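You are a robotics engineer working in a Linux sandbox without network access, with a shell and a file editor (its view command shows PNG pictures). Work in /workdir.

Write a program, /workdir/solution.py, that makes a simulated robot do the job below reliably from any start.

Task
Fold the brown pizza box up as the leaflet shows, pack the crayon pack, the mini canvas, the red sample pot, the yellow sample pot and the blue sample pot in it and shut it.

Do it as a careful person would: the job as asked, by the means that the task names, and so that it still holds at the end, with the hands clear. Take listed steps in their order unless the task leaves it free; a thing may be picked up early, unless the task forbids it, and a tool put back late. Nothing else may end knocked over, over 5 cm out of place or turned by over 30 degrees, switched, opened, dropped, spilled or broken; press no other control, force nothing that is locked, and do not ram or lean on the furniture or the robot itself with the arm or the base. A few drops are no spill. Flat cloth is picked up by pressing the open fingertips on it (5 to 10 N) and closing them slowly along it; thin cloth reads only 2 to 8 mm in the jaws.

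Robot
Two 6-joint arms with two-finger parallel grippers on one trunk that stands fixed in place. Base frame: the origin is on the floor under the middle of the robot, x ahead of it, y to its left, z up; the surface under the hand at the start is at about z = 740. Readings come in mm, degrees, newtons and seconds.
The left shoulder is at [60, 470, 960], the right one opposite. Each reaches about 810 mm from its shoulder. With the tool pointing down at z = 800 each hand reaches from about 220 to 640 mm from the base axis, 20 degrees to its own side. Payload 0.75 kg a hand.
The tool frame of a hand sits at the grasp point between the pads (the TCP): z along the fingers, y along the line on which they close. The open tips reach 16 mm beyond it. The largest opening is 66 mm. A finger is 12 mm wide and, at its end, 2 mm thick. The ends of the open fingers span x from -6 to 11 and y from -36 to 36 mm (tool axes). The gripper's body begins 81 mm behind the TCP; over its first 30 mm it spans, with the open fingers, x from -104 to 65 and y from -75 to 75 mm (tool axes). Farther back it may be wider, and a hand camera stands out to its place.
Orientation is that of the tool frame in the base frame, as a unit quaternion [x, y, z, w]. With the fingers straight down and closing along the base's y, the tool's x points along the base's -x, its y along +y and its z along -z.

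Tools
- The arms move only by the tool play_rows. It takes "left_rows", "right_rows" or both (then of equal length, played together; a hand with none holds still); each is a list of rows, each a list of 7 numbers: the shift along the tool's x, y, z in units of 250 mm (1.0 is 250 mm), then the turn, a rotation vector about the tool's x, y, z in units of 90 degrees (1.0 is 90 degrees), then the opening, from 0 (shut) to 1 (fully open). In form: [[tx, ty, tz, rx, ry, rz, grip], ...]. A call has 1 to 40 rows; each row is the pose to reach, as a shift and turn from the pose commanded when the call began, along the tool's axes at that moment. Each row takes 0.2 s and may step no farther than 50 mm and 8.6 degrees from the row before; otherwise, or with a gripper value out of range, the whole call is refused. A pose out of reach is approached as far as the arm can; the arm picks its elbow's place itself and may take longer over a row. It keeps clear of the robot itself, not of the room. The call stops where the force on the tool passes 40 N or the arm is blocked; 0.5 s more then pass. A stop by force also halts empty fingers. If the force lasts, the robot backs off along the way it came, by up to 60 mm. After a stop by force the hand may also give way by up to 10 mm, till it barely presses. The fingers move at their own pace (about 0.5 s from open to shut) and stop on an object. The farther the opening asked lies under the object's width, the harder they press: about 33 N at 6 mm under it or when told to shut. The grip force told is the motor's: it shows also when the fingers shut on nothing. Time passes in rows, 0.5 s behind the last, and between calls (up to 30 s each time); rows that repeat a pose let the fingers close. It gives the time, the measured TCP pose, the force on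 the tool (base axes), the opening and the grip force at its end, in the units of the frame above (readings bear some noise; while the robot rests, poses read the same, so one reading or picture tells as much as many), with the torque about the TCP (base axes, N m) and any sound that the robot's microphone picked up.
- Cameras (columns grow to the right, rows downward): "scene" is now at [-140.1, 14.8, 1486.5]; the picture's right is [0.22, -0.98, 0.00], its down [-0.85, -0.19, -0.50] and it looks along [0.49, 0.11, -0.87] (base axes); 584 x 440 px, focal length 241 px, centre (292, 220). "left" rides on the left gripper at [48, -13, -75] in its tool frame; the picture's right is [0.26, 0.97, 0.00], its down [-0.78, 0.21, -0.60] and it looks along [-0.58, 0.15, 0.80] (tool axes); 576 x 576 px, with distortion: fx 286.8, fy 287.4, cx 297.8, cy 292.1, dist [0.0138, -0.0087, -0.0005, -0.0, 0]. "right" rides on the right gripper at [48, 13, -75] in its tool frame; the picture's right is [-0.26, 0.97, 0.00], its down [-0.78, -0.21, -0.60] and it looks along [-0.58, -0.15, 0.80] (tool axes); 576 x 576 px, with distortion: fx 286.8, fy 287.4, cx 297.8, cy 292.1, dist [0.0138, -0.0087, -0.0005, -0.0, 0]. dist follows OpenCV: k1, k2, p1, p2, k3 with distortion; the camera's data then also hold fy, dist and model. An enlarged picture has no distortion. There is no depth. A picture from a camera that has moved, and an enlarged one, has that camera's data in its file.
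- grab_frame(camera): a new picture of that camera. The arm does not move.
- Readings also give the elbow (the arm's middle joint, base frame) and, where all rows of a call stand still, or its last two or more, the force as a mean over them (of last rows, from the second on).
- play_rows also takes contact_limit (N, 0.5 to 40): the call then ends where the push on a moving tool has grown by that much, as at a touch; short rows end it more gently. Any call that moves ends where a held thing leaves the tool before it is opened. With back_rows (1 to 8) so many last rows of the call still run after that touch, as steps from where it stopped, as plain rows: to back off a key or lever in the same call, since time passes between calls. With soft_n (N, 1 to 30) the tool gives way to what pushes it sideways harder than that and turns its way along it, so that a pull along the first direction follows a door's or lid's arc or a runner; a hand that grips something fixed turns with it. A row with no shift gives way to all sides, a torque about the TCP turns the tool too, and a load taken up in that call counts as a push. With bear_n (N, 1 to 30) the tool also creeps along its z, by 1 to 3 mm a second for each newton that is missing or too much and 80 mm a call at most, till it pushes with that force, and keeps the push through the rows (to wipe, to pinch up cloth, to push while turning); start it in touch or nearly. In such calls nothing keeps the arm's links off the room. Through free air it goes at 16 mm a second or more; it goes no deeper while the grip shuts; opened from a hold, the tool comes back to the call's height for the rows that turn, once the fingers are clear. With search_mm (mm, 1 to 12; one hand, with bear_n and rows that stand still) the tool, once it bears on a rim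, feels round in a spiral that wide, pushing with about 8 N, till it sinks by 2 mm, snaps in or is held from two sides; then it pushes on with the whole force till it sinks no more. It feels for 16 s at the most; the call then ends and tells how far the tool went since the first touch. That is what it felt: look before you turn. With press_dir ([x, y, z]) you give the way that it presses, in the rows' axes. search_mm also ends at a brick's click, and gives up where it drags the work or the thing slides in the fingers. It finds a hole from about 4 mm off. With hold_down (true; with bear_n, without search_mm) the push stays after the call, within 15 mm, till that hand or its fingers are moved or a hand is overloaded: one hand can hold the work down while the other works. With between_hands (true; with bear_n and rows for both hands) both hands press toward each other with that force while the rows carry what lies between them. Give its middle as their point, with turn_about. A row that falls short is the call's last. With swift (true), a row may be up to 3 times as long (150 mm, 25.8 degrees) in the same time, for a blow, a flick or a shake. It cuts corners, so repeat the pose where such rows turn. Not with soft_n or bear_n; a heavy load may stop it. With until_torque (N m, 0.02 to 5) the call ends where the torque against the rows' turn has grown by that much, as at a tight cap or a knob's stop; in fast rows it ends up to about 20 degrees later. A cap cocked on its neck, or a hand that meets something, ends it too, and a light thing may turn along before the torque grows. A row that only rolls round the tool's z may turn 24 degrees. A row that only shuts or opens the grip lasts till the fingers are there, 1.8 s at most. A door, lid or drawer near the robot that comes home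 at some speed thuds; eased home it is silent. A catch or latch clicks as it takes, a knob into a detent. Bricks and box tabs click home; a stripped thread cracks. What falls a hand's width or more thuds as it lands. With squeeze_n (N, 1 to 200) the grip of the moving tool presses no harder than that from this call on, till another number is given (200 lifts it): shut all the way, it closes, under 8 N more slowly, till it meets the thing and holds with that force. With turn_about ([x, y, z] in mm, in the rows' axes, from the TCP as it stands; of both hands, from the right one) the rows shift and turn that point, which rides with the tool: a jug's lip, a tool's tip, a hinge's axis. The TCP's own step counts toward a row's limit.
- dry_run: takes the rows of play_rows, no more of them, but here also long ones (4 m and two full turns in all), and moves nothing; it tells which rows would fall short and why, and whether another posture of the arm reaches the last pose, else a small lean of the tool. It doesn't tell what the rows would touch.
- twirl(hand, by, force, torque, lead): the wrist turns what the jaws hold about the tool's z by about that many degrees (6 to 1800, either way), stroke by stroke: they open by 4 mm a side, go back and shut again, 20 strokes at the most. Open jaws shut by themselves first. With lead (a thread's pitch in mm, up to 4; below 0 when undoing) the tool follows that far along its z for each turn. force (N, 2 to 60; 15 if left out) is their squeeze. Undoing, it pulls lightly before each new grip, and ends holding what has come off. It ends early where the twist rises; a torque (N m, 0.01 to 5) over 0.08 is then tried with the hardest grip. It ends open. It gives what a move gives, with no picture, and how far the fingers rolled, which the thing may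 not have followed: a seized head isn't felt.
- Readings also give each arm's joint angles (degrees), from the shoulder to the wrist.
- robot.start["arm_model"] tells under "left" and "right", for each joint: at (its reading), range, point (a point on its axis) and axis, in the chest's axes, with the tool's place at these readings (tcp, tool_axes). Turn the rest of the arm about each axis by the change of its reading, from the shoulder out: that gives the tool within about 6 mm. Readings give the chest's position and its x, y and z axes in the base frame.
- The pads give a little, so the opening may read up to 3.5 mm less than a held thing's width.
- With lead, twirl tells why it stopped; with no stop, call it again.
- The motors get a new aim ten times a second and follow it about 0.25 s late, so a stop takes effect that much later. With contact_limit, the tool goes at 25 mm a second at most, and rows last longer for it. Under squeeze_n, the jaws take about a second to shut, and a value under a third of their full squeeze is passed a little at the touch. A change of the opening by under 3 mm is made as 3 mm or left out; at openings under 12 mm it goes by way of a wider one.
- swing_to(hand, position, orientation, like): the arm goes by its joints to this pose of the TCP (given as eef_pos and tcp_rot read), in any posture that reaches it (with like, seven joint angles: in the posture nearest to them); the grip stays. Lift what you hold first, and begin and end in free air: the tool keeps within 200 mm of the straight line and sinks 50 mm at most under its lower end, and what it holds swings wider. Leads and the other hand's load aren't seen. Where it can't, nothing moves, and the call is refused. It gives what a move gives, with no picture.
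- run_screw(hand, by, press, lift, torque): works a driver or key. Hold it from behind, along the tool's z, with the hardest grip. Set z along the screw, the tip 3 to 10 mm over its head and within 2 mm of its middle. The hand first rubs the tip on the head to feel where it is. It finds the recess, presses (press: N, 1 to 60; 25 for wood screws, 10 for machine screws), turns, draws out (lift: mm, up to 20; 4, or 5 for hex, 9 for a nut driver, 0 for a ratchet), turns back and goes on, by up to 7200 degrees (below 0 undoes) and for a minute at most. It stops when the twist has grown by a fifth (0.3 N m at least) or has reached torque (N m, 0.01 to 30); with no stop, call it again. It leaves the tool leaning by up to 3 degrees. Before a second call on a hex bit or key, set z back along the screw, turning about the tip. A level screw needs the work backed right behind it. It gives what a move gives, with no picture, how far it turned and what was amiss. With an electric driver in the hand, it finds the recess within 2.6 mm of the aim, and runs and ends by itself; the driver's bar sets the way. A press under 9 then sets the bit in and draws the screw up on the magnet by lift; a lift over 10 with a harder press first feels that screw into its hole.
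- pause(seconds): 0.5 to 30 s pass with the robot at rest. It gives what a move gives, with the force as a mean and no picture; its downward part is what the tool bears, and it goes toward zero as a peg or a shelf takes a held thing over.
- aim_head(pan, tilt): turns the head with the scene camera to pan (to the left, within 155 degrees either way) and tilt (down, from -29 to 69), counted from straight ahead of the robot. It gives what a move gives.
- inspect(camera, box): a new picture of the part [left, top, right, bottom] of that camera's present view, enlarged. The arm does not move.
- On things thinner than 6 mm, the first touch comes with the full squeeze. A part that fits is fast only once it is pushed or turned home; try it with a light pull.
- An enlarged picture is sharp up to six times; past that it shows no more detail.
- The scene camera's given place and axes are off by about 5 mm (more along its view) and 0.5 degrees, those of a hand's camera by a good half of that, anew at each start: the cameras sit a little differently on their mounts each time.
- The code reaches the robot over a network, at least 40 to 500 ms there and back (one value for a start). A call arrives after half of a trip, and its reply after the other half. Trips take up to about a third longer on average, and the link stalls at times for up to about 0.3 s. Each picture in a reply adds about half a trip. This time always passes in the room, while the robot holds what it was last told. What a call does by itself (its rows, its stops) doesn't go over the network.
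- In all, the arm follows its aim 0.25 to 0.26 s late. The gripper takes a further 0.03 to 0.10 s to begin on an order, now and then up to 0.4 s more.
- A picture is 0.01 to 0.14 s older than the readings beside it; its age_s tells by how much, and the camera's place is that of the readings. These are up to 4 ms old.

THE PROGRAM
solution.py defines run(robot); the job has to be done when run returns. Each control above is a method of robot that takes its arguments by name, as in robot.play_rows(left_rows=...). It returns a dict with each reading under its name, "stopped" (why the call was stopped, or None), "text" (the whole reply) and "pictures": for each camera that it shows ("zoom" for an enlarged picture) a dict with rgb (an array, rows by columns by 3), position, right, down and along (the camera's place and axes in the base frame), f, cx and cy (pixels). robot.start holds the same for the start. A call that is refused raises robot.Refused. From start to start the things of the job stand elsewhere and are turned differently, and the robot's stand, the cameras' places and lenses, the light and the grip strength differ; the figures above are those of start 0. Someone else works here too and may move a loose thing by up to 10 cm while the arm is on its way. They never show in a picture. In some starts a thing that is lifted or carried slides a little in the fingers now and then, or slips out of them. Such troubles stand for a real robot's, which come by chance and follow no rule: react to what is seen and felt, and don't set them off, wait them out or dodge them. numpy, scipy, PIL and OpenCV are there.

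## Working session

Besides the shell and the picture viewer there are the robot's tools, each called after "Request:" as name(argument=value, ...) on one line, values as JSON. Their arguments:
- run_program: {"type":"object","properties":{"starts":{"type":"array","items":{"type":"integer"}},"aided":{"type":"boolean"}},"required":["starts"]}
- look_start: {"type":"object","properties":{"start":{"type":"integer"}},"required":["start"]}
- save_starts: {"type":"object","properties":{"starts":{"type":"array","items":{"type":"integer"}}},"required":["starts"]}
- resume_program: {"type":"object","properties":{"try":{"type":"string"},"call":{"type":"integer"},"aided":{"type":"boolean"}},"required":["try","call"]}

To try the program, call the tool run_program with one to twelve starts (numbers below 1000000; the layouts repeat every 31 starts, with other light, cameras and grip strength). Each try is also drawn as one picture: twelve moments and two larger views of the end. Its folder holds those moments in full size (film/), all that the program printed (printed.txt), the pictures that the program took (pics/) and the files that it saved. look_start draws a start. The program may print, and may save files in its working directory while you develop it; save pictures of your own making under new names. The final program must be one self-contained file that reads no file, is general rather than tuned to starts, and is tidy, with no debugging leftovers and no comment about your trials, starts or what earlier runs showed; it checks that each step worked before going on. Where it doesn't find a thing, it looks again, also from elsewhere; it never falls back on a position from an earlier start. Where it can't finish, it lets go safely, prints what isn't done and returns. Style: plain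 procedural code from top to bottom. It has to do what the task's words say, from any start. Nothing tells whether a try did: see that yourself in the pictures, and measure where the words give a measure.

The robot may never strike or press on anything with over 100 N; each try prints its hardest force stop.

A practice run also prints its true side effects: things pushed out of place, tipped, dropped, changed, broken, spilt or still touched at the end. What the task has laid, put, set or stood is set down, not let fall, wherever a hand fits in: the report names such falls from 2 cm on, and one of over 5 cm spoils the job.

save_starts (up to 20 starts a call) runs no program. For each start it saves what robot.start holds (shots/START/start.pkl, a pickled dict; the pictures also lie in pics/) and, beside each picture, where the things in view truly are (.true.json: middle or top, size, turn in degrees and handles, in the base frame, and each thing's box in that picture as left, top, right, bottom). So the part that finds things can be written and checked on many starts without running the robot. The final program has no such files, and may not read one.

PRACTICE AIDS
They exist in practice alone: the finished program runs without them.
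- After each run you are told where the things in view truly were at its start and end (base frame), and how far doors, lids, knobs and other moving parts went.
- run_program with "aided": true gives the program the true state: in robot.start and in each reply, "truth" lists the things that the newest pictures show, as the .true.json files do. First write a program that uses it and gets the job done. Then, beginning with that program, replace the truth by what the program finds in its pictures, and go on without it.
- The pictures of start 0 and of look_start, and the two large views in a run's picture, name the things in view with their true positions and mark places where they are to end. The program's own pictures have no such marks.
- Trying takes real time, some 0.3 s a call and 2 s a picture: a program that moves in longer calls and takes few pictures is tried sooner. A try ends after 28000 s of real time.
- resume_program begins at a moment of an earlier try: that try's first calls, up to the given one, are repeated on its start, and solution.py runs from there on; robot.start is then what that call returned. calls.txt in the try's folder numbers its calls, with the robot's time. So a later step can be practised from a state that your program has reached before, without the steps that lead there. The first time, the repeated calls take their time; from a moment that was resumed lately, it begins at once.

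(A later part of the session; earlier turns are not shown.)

View /workdir/pics/m0.png

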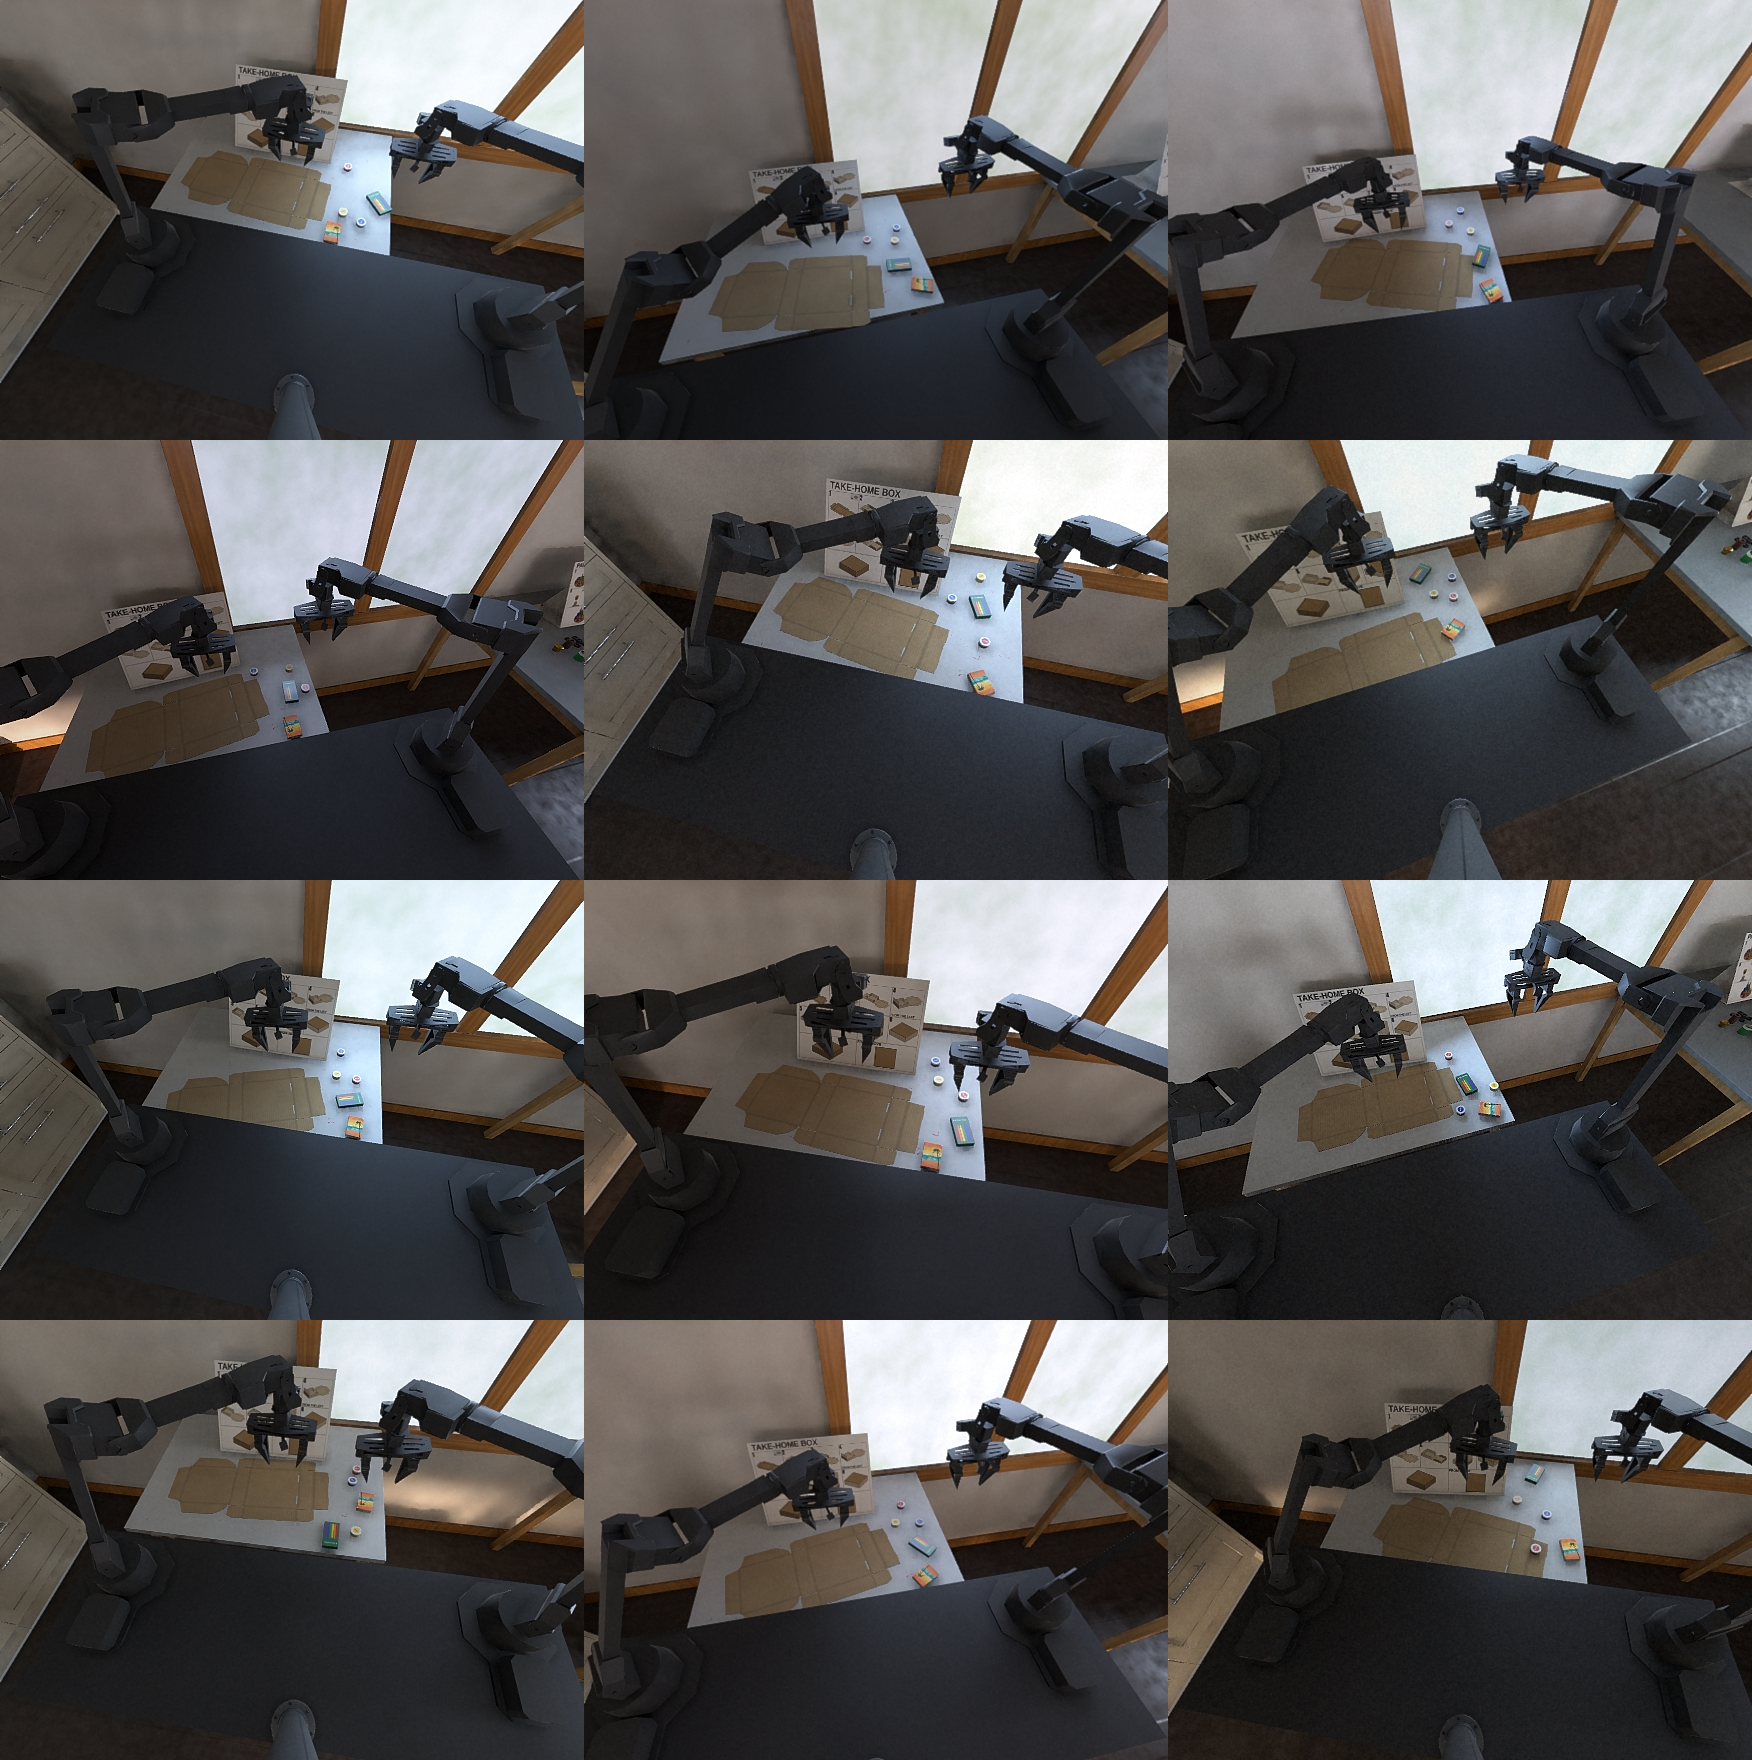

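View /workdir/pics/m12.png

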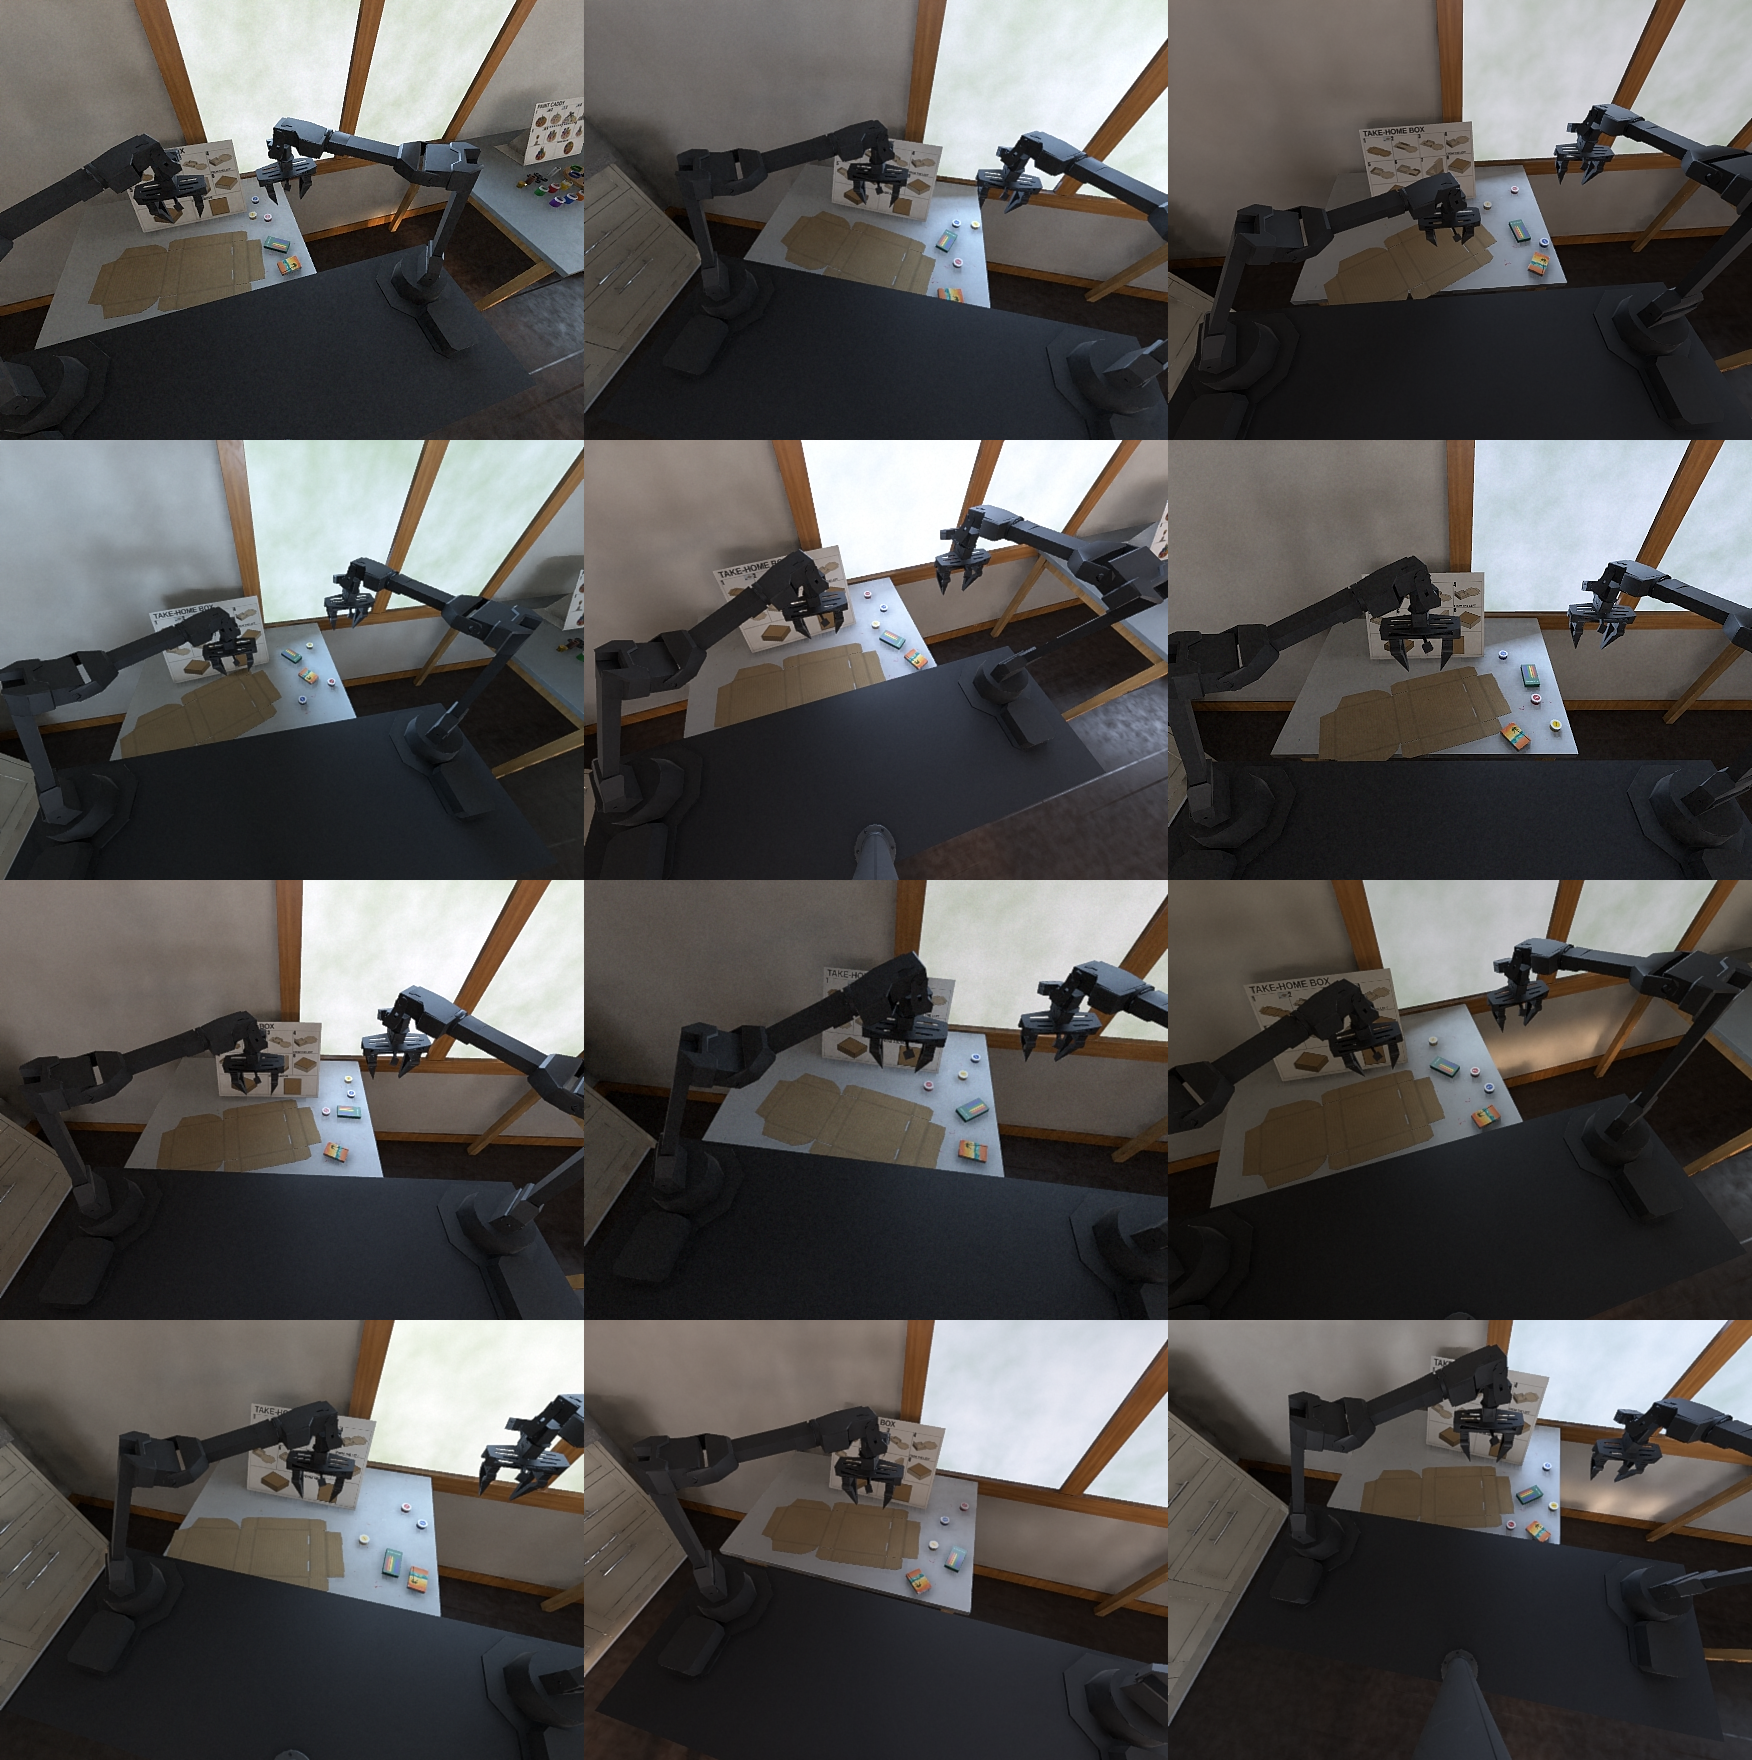

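View /workdir/pics/m24.png

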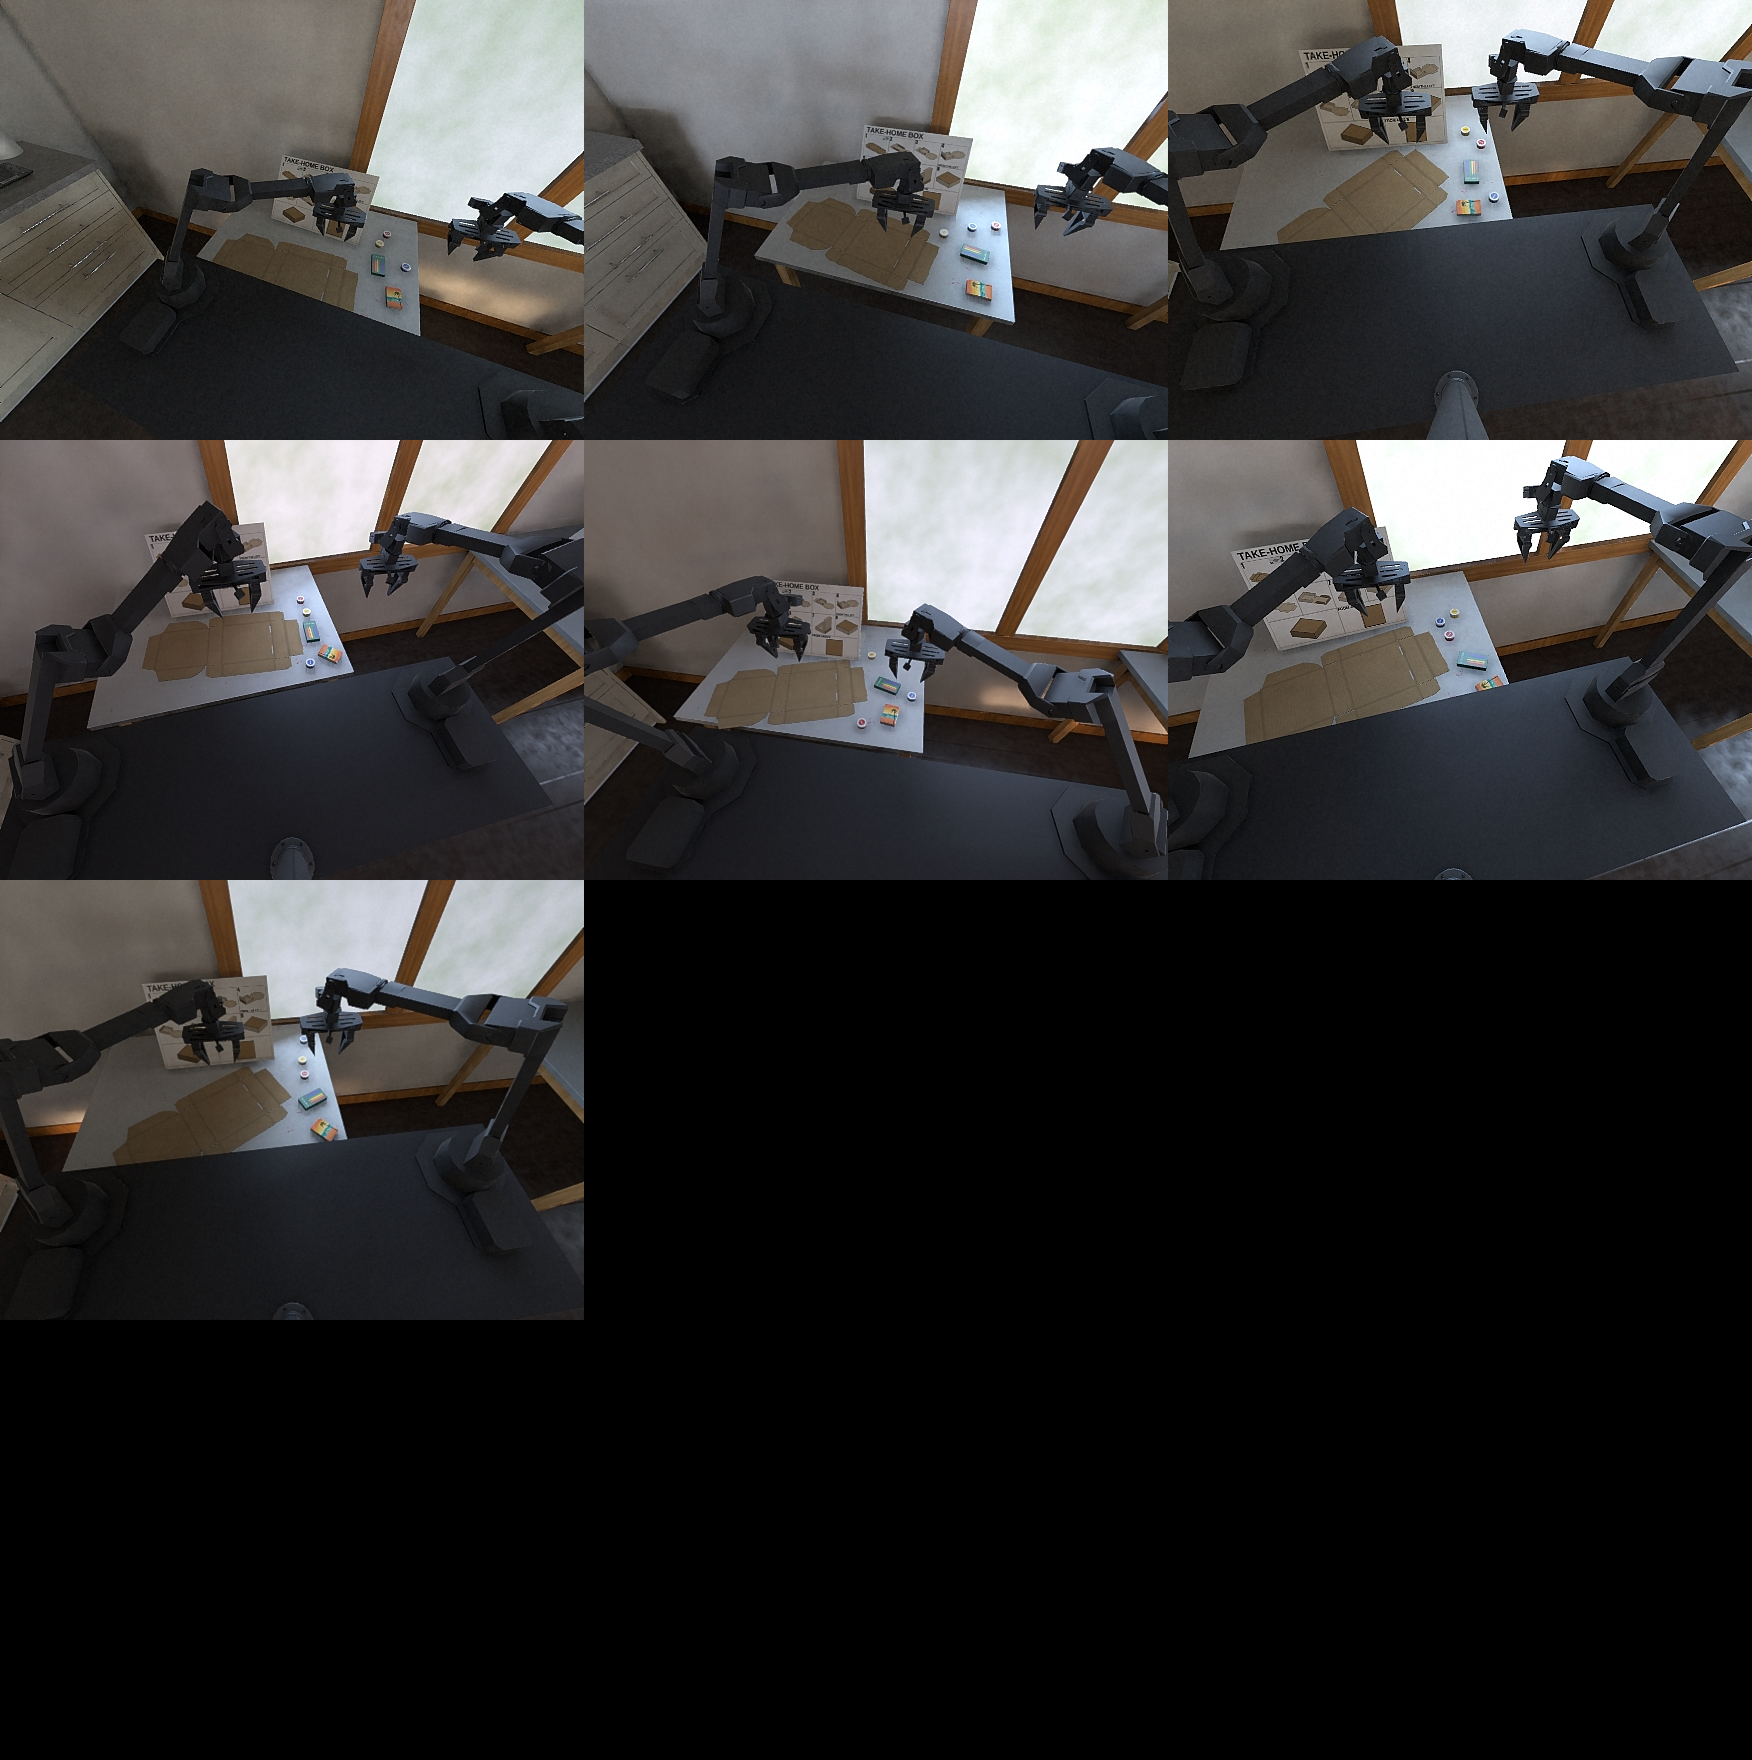

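```bash
cd /workdir; cat > solution.py <<'E'
import numpy as np, json
from PIL import Image
from scipy.spatial.transform import Rotation as Rot
def run(robot):
    s=robot.start
    print(json.dumps(s.get('truth'))[:6000])
    r=robot.inspect(camera='left',box=[120,280,470,560])
    print(r['text'])
    r=robot.play_rows(left_rows=[[0.02*i,0.1*i,-0.02*i,0,0,0,1] for i in range(1,11)])
    print(r['text']); print(r.keys()); print(r['pictures'].keys())
    r=robot.inspect(camera='scene',box=[230,60,350,165])
    r=robot.inspect(camera='scene',box=[235,75,295,125])
    r=robot.inspect(camera='scene',box=[290,80,350,130])
    r=robot.inspect(camera='scene',box=[232,110,292,160])
    r=robot.inspect(camera='scene',box=[285,115,345,165])
    r=robot.inspect(camera='scene',box=[170,130,400,250])
    print(r['text'])
    print(json.dumps(r.get('truth')))
    print([a for a in dir(robot)])
E
```

```text
(no output)
```

Request:
run_program(starts=[0], aided=true)

```text
start 0: the program ran to its end; ended at 7 s after 8 calls; force stops 0; side effects: none; picture: runs/004_start0/film.png
truly, at the start (base frame, mm): brown pizza box middle [403.0, 205.0, 741.0], turned -4.0 degrees; crayon pack middle [420.0, -183.0, 748.0], turned -54.0 degrees; brown pizza box inside top [403.0, 206.0, 742.0], turned -4.0 degrees; mini canvas middle [263.0, -33.0, 748.0], turned -91.0 degrees; red sample pot middle [569.0, -54.0, 749.0], turned 1.0 degrees; yellow sample pot middle [350.0, -59.0, 749.0], turned -64.0 degrees; blue sample pot middle [321.0, -125.0, 749.0], turned -11.0 degrees; brown pizza box left front ear middle [278.0, 92.0, 741.0], turned to -0.0 degrees (shut 90.0, open 0.0); brown pizza box front wall middle [395.0, 84.0, 741.0], turned to -0.0 degrees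 (shut 90.0, open 0.0); brown pizza box wall top middle [393.0, 56.0, 741.0], turned to -0.0 degrees (shut 90.0, open 0.0); brown pizza box left side middle [286.0, 213.0, 741.0], turned to 0.0 degrees (shut 90.0, open 0.0); brown pizza box inner wall middle [391.0, 28.0, 741.0], turned to -0.0 degrees (shut 90.0, open 0.0); brown pizza box right front ear middle [511.0, 76.0, 741.0], turned to -0.0 degrees (shut 90.0, open 0.0); brown pizza box right side middle [520.0, 197.0, 741.0], turned to 0.0 degrees (shut 90.0, open 0.0); brown pizza box left back ear middle [295.0, 333.0, 741.0], turned to 0.0 degrees (shut 90.0, open 0.0); brown pizza box back wall middle [411.0, 325.0, 741.0], turned to -0.0 degrees (shut 90.0, open 0.0)
truly, at the end (base frame, mm): brown pizza box middle [403.0, 205.0, 741.0], turned -4.0 degrees; crayon pack middle [420.0, -183.0, 748.0], turned -54.0 degrees; brown pizza box inside top [403.0, 206.0, 742.0], turned -4.0 degrees; mini canvas middle [263.0, -33.0, 748.0], turned -91.0 degrees; red sample pot middle [569.0, -54.0, 749.0], turned 1.0 degrees; yellow sample pot middle [350.0, -59.0, 749.0], turned -64.0 degrees; blue sample pot middle [321.0, -125.0, 749.0], turned -11.0 degrees; brown pizza box left back ear middle [295.0, 333.0, 741.0], turned to 0.0 degrees (shut 90.0, open 0.0); brown pizza box inner wall middle [391.0, 28.0, 741.0], turned to -0.0 degrees (shut 90.0, open 0.0); brown pizza box left lid wing middle [312.0, 453.0, 741.0], turned to 0.0 degrees (shut 90.0, open 0.0); brown pizza box back wall middle [411.0, 325.0, 741.0], turned to -0.0 degrees (shut 90.0, open 0.0); brown pizza box wall top middle [393.0, 56.0, 741.0], turned to -0.0 degrees (shut 90.0, open 0.0); brown pizza box lid middle [420.0, 442.0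, 741.0], turned to 0.0 degrees (shut 90.0, open 0.0); brown pizza box left side middle [286.0, 213.0, 741.0], turned to 0.0 degrees (shut 90.0, open 0.0); brown pizza box front wall middle [395.0, 84.0, 741.0], turned to -0.0 degrees (shut 90.0, open 0.0); brown pizza box left front ear middle [278.0, 92.0, 741.0], turned to -0.0 degrees (shut 90.0, open 0.0)
truly, parts that move: brown pizza box left front ear turns from 90 (shut) to 0 (open) degrees: -0 at the start, -0 to -0 on the way, -0 at the end; brown pizza box front wall turns from 90 (shut) to 0 (open) degrees: -0 at the start, -0 to -0 on the way, -0 at the end; brown pizza box wall top turns from 90 (shut) to 0 (open) degrees: -0 at the start, -0 to -0 on the way, -0 at the end; brown pizza box left side turns from 90 (shut) to 0 (open) degrees: 0 at the start, 0 to 0 on the way, 0 at the end; brown pizza box inner wall turns from 90 (shut) to 0 (open) degrees: -0 at the start, -0 to -0 on the way, -0 at the end; brown pizza box right front ear turns from 90 (shut) to 0 (open) degrees: -0 at the start, -0 to -0 on the way, -0 at the end; brown pizza box right side turns from 90 (shut) to 0 (open) degrees: 0 at the start, 0 to 0 on the way, 0 at the end; brown pizza box left back ear turns from 90 (shut) to 0 (open) degrees: 0 at the start, 0 to 0 on the way, 0 at the end
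.0, 19.0], "yaw": -64.0, "tilt": 0, "foot_top_z": [740.0, 759.0]}, {"name": "blue sample pot", "centre": [321.0, -125.0, 749.0], "size": [34.0, 34.0, 19.0], "yaw": -11.0, "tilt": 0, "foot_top_z": [740.0, 759.0]}, {"name": "brown pizza box left back ear", "centre": [295.0, 333.0, 741.0], "handles": [[307.0, 353.0, 741.0]], "moves": "turns", "axis": [1.0, -0.07, 0.0], "pivot": [292.0, 305.0, 741.0], "now": 0.0, "shut_open": [90.0, 0.0]}, {"name": "brown pizza box inner wall", "centre": [391.0, 28.0, 741.0], "handles": [[390.0, 11.0, 741.0]], "moves": "turns", "axis": [-1.0, 0.07, 0.0], "pivot": [393.0, 54.0, 741.0], "now": -0.0, "shut_open": [90.0, 0.0]}, {"name": "brown pizza box left lid wing", "centre": [312.0, 453.0, 741.0], "handles": [[296.0, 467.0, 741.0]], "moves": "turns", "axis": [0.07, 1.0, 0.0], "pivot": [332.0, 448.0, 741.0], "now": 0.0, "shut_open": [90.0, 0.0]}, {"name": "brown pizza box back wall", "centre": [411.0, 325.0, 741.0], "moves": "turns", "axis": [1.0, -0.07, 0.0], "pivot": [410.0, 299.0, 741.0], "now": -0.0, "shut_open": [90.0, 0.0]}, {"name": "brown pizza box wall top", "centre": [393.0, 56.0, 741.0], "moves": "turns", "axis": [-1.0, 0.07, 0.0], "pivot": [393.0, 59.0, 741.0], "now": -0.0, "shut_open": [90.0, 0.0]}, {"name": "brown pizza box lid", "centre": [420.0, 442.0, 741.0], "moves": "turns", "axis": [1.0, -0.07, 0.0], "pivot": [413.0, 351.0, 741.0], "now": 0.0, "shut_open": [90.0, 0.0]}, {"name": "brown pizza box left side", "centre": [286.0, 213.0, 741.0], "moves": "turns", "axis": [0.07, 1.0, 0.0], "pivot": [312.0, 211.0, 741.0], "now": 0.0, "shut_open": [90.0, 0.0]}, {"name": "brown pizza box front wall", "centre": [395.0, 84.0, 741.0], "moves": "turns", "axis": [-1.0, 0.07, 0.0], "pivot": [397.0, 111.0, 741.0], "now": -0.0, "shut_open":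 [90.0, 0.0]}, {"name": "brown pizza box left front ear", "centre": [278.0, 92.0, 741.0], "handles": [[287.0, 68.0, 741.0]], "moves": "turns", "axis": [-1.0, 0.07, 0.0], "pivot": [280.0, 121.0, 741.0], "now": -0.0, "shut_open": [90.0, 0.0]}]
['Refused', '__class__', '__delattr__', '__dict__', '__dir__', '__doc__', '__eq__', '__firstlineno__', '__format__', '__ge__', '__getattr__', '__getattribute__', '__getstate__', '__gt__', '__hash__', '__init__', '__init_subclass__', '__le__', '__lt__', '__module__', '__ne__', '__new__', '__reduce__', '__reduce_ex__', '__repr__', '__setattr__', '__sizeof__', '__static_attributes__', '__str__', '__subclasshook__', '__weakref__', '_answer', '_n', 'start']
```

```bash
cd /workdir; ls -R runs/004_start0; cat runs/004_start0/calls.txt; cut -c1-600 runs/004_start0/printed.txt | head -70; cat runs/004_start0/pics/00*zoom.json | head -c 1500
```

```text
runs/004_start0:
calls.txt
film
film.png
pics
printed.txt
solution.py

runs/004_start0/film:
00_0s.png
01_0s.png
02_0s.png
03_6s.png
04_6s.png
05_6s.png
06_6s.png
07_6s.png
08_6s.png
09_7s.png
10_7s.png
11_7s.png

runs/004_start0/pics:
000_left.json
000_left.png
000_right.json
000_right.png
000_scene.json
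000_scene.png
001_zoom.json
001_zoom.png
003_zoom.json
003_zoom.png
004_zoom.json
004_zoom.png
005_zoom.json
005_zoom.png
006_zoom.json
006_zoom.png
008_zoom.json
008_zoom.png
009_zoom.json
009_zoom.png
1 0.4 s inspect
2 3.5 s play_rows
3 3.9 s inspect
4 4.4 s inspect
5 5.0 s inspect
6 5.5 s inspect
7 6.1 s inspect
8 6.6 s inspect
[{"name": "brown pizza box", "centre": [403.0, 205.0, 741.0], "size": [182.0, 189.0, 2.0], "yaw": -4.0, "tilt": 0, "foot_top_z": [740.0, 742.0]}, {"name": "crayon pack", "centre": [420.0, -183.0, 748.0], "size": [50.0, 92.0, 17.0], "yaw": -54.0, "tilt": 0, "foot_top_z": [740.0, 757.0]}, {"name": "brown pizza box inside", "top": [403.0, 206.0, 742.0], "size": [156.0, 156.0], "yaw": -4.0}, {"name": "mini canvas", "centre": [263.0, -33.0, 748.0], "size": [51.0, 76.0, 16.0], "yaw": -91.0, "tilt": 0, "foot_top_z": [740.0, 756.0]}, {"name": "red sample pot", "centre": [569.0, -54.0, 749.0], "size": 
1.65 times; it has an f, cx and cy of its own
time_s: 3.5
left_eef_pos: [283.9, 374.6, 1053.9]
left_tcp_rot: [0.001, 1.0, 0.002, -0.005]
left_ft_force: [4.0, -1.0, 1.6]
left_moment: [-0.05, -0.13, 0.01]
left_grip_width: 65.9
left_grasp_force: 0.1
left_joint angles: [23.0, -21.4, 0.0, 112.9, 0.0, 89.3, 22.9]
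left_elbow: [10.2, 491.0, 1260.9]
right_eef_pos: [365.1, -202.3, 969.0]
right_tcp_rot: [-0.001, 1.0, -0.004, -0.004]
right_ft_force: [-0.3, -0.3, -0.3]
right_moment: [0.09, 0.0, -0.02]
right_grip_width: 65.9
right_grasp_force: 0.0
right_joint angles: [41.2, 11.4, 0.0, 92.9, 0.0, 76.5, 41.1]
right_elbow: [147.9, -393.0, 1242.1]
left joints allow a turn about the tool's z of: [190.0, -150.0]
chest position: [-0.1, 0.1, 960.1]
chest axes: [[1.0, 0.0, 0.0], [0.0, 1.0, 0.0], [0.0, 0.0, 1.0]]
head pan, tilt: [12.4, 60.0]
dict_keys(['stopped', 'text', 'time_s', 'left_eef_pos', 'left_tcp_rot', 'left_ft_force', 'left_moment', 'left_grip_width', 'left_grasp_force', 'left_joint angles', 'left_elbow', 'right_eef_pos', 'right_tcp_rot', 'right_ft_force', 'right_moment', 'right_grip_width', 'right_grasp_force', 'right_joint angles', 'right_elbow', "left joints allow a turn about the tool's z of", 'chest position', 'chest axes', 'head pan, tilt', 'truth', 'pictures'])
dict_keys([])
2.54 times; it has an f, cx and cy of its own
[{"name": "brown pizza box", "centre": [403.0, 205.0, 741.0], "size": [182.0, 189.0, 2.0], "yaw": -4.0, "tilt": 0, "foot_top_z": [740.0, 742.0]}, {"name": "crayon pack", "centre": [420.0, -183.0, 748.0], "size": [50.0, 92.0, 17.0], "yaw": -54.0, "tilt": 0, "foot_top_z": [740.0, 757.0]}, {"name": "brown pizza box inside", "top": [403.0, 206.0, 742.0], "size": [156.0, 156.0], "yaw": -4.0}, {"name": "mini canvas", "centre": [263.0, -33.0, 748.0], "size": [51.0, 76.0, 16.0], "yaw": -91.0, "tilt": 0, "foot_top_z": [740.0, 756.0]}, {"name": "red sample pot", "centre": [569.0, -54.0, 749.0], "size": 
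['Refused', '__class__', '__delattr__', '__dict__', '__dir__', '__doc__', '__eq__', '__firstlineno__', '__format__', '__ge__', '__getattr__', '__getattribute__', '__getstate__', '__gt__', '__hash__', '__init__', '__init_subclass__', '__le__', '__lt__', '__module__', '__ne__', '__new__', '__reduce__', '__reduce_ex__', '__repr__', '__setattr__', '__sizeof__', '__static_attributes__', '__str__', '__subclasshook__', '__weakref__', '_answer', '_n', 'start']
{"position": [283.0, 114.7, 1077.8], "right": [-0.256, 0.9666, 0.0129], "down": [0.7801, 0.1988, 0.5932], "along": [0.5708, 0.162, -0.8049], "f": 473.3, "cx": 292.5, "cy": 77.7, "age_s": 0.028}{"position": [-140.1, 14.8, 1486.5], "right": [0.2152, -0.9766, 0.0], "down": [-0.8453, -0.1863, -0.5007], "along": [0.489, 0.1078, -0.8656], "f": 1009.7, "cx": 300.4, "cy": 670.5, "age_s": 0.043}{"position": [-140.1, 14.8, 1486.5], "right": [0.2152, -0.9766, 0.0], "down": [-0.8453, -0.1863, -0.5007], "along": [0.489, 0.1078, -0.8656], "f": 2120.3, "cx": 529.6, "cy": 1276.0, "age_s": 0.027}{"position": [-140.1, 14.8, 1486.5], "right": [0.2152, -0.9766, 0.0], "down": [-0.8453, -0.1863, -0.5007], "along": [0.489, 0.1078, -0.8656], "f": 2120.3, "cx": 45.6, "cy": 1232.0, "age_s": 0.035}{"position": [-140.1, 14.8, 1486.5], "right": [0.2152, -0.9766, 0.0], "down": [-0.8453, -0.1863, -0.5007], "along": [0.489, 0.1078, -0.8656], "f": 2120.3, "cx": 556.0, "cy": 968.0, "age_s": 0.02}{"position": [-140.1, 14.8, 1486.5], "right": [0.2152, -0.9766, 0.0], "down": [-0.8453, -0.1863, -0.5007], "along": [0.489, 0.1078, -0.8656], "f": 2120.3, "cx": 89.6, "cy": 924.0, "age_s": 0.014}{"position": [-140.1, 14.8, 1486.5], "right": [0.2152, -0.9766, 0.0], "down": [-0.8453, -0.1863, -0.5007], "along": [0.489, 0.1078, -0.8656], "f": 611.8, "cx": 309.8, "cy":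 296.2, "age_s": 0.022}
```

```bash
cd /workdir; python3 -c "
from PIL import Image
p='runs/004_start0/pics/'
a=Image.open(p+'001_zoom.png').rotate(180); print(a.size); a.resize((a.width*2,a.height*2),Image.LANCZOS).save('pics/leaf.png')
ims=[Image.open(p+f'00{i}_zoom.png') for i in (4,5,6,8)]
print([i.size for i in ims])
W=Image.new('RGB',(1168,880))
for k,i in enumerate(ims): W.paste(i,(584*(k%2),440*(k//2)))
W.save('pics/leaf2.png')
"
```

```text
(576, 576)
[(584, 440), (584, 440), (584, 440), (584, 440)]
```

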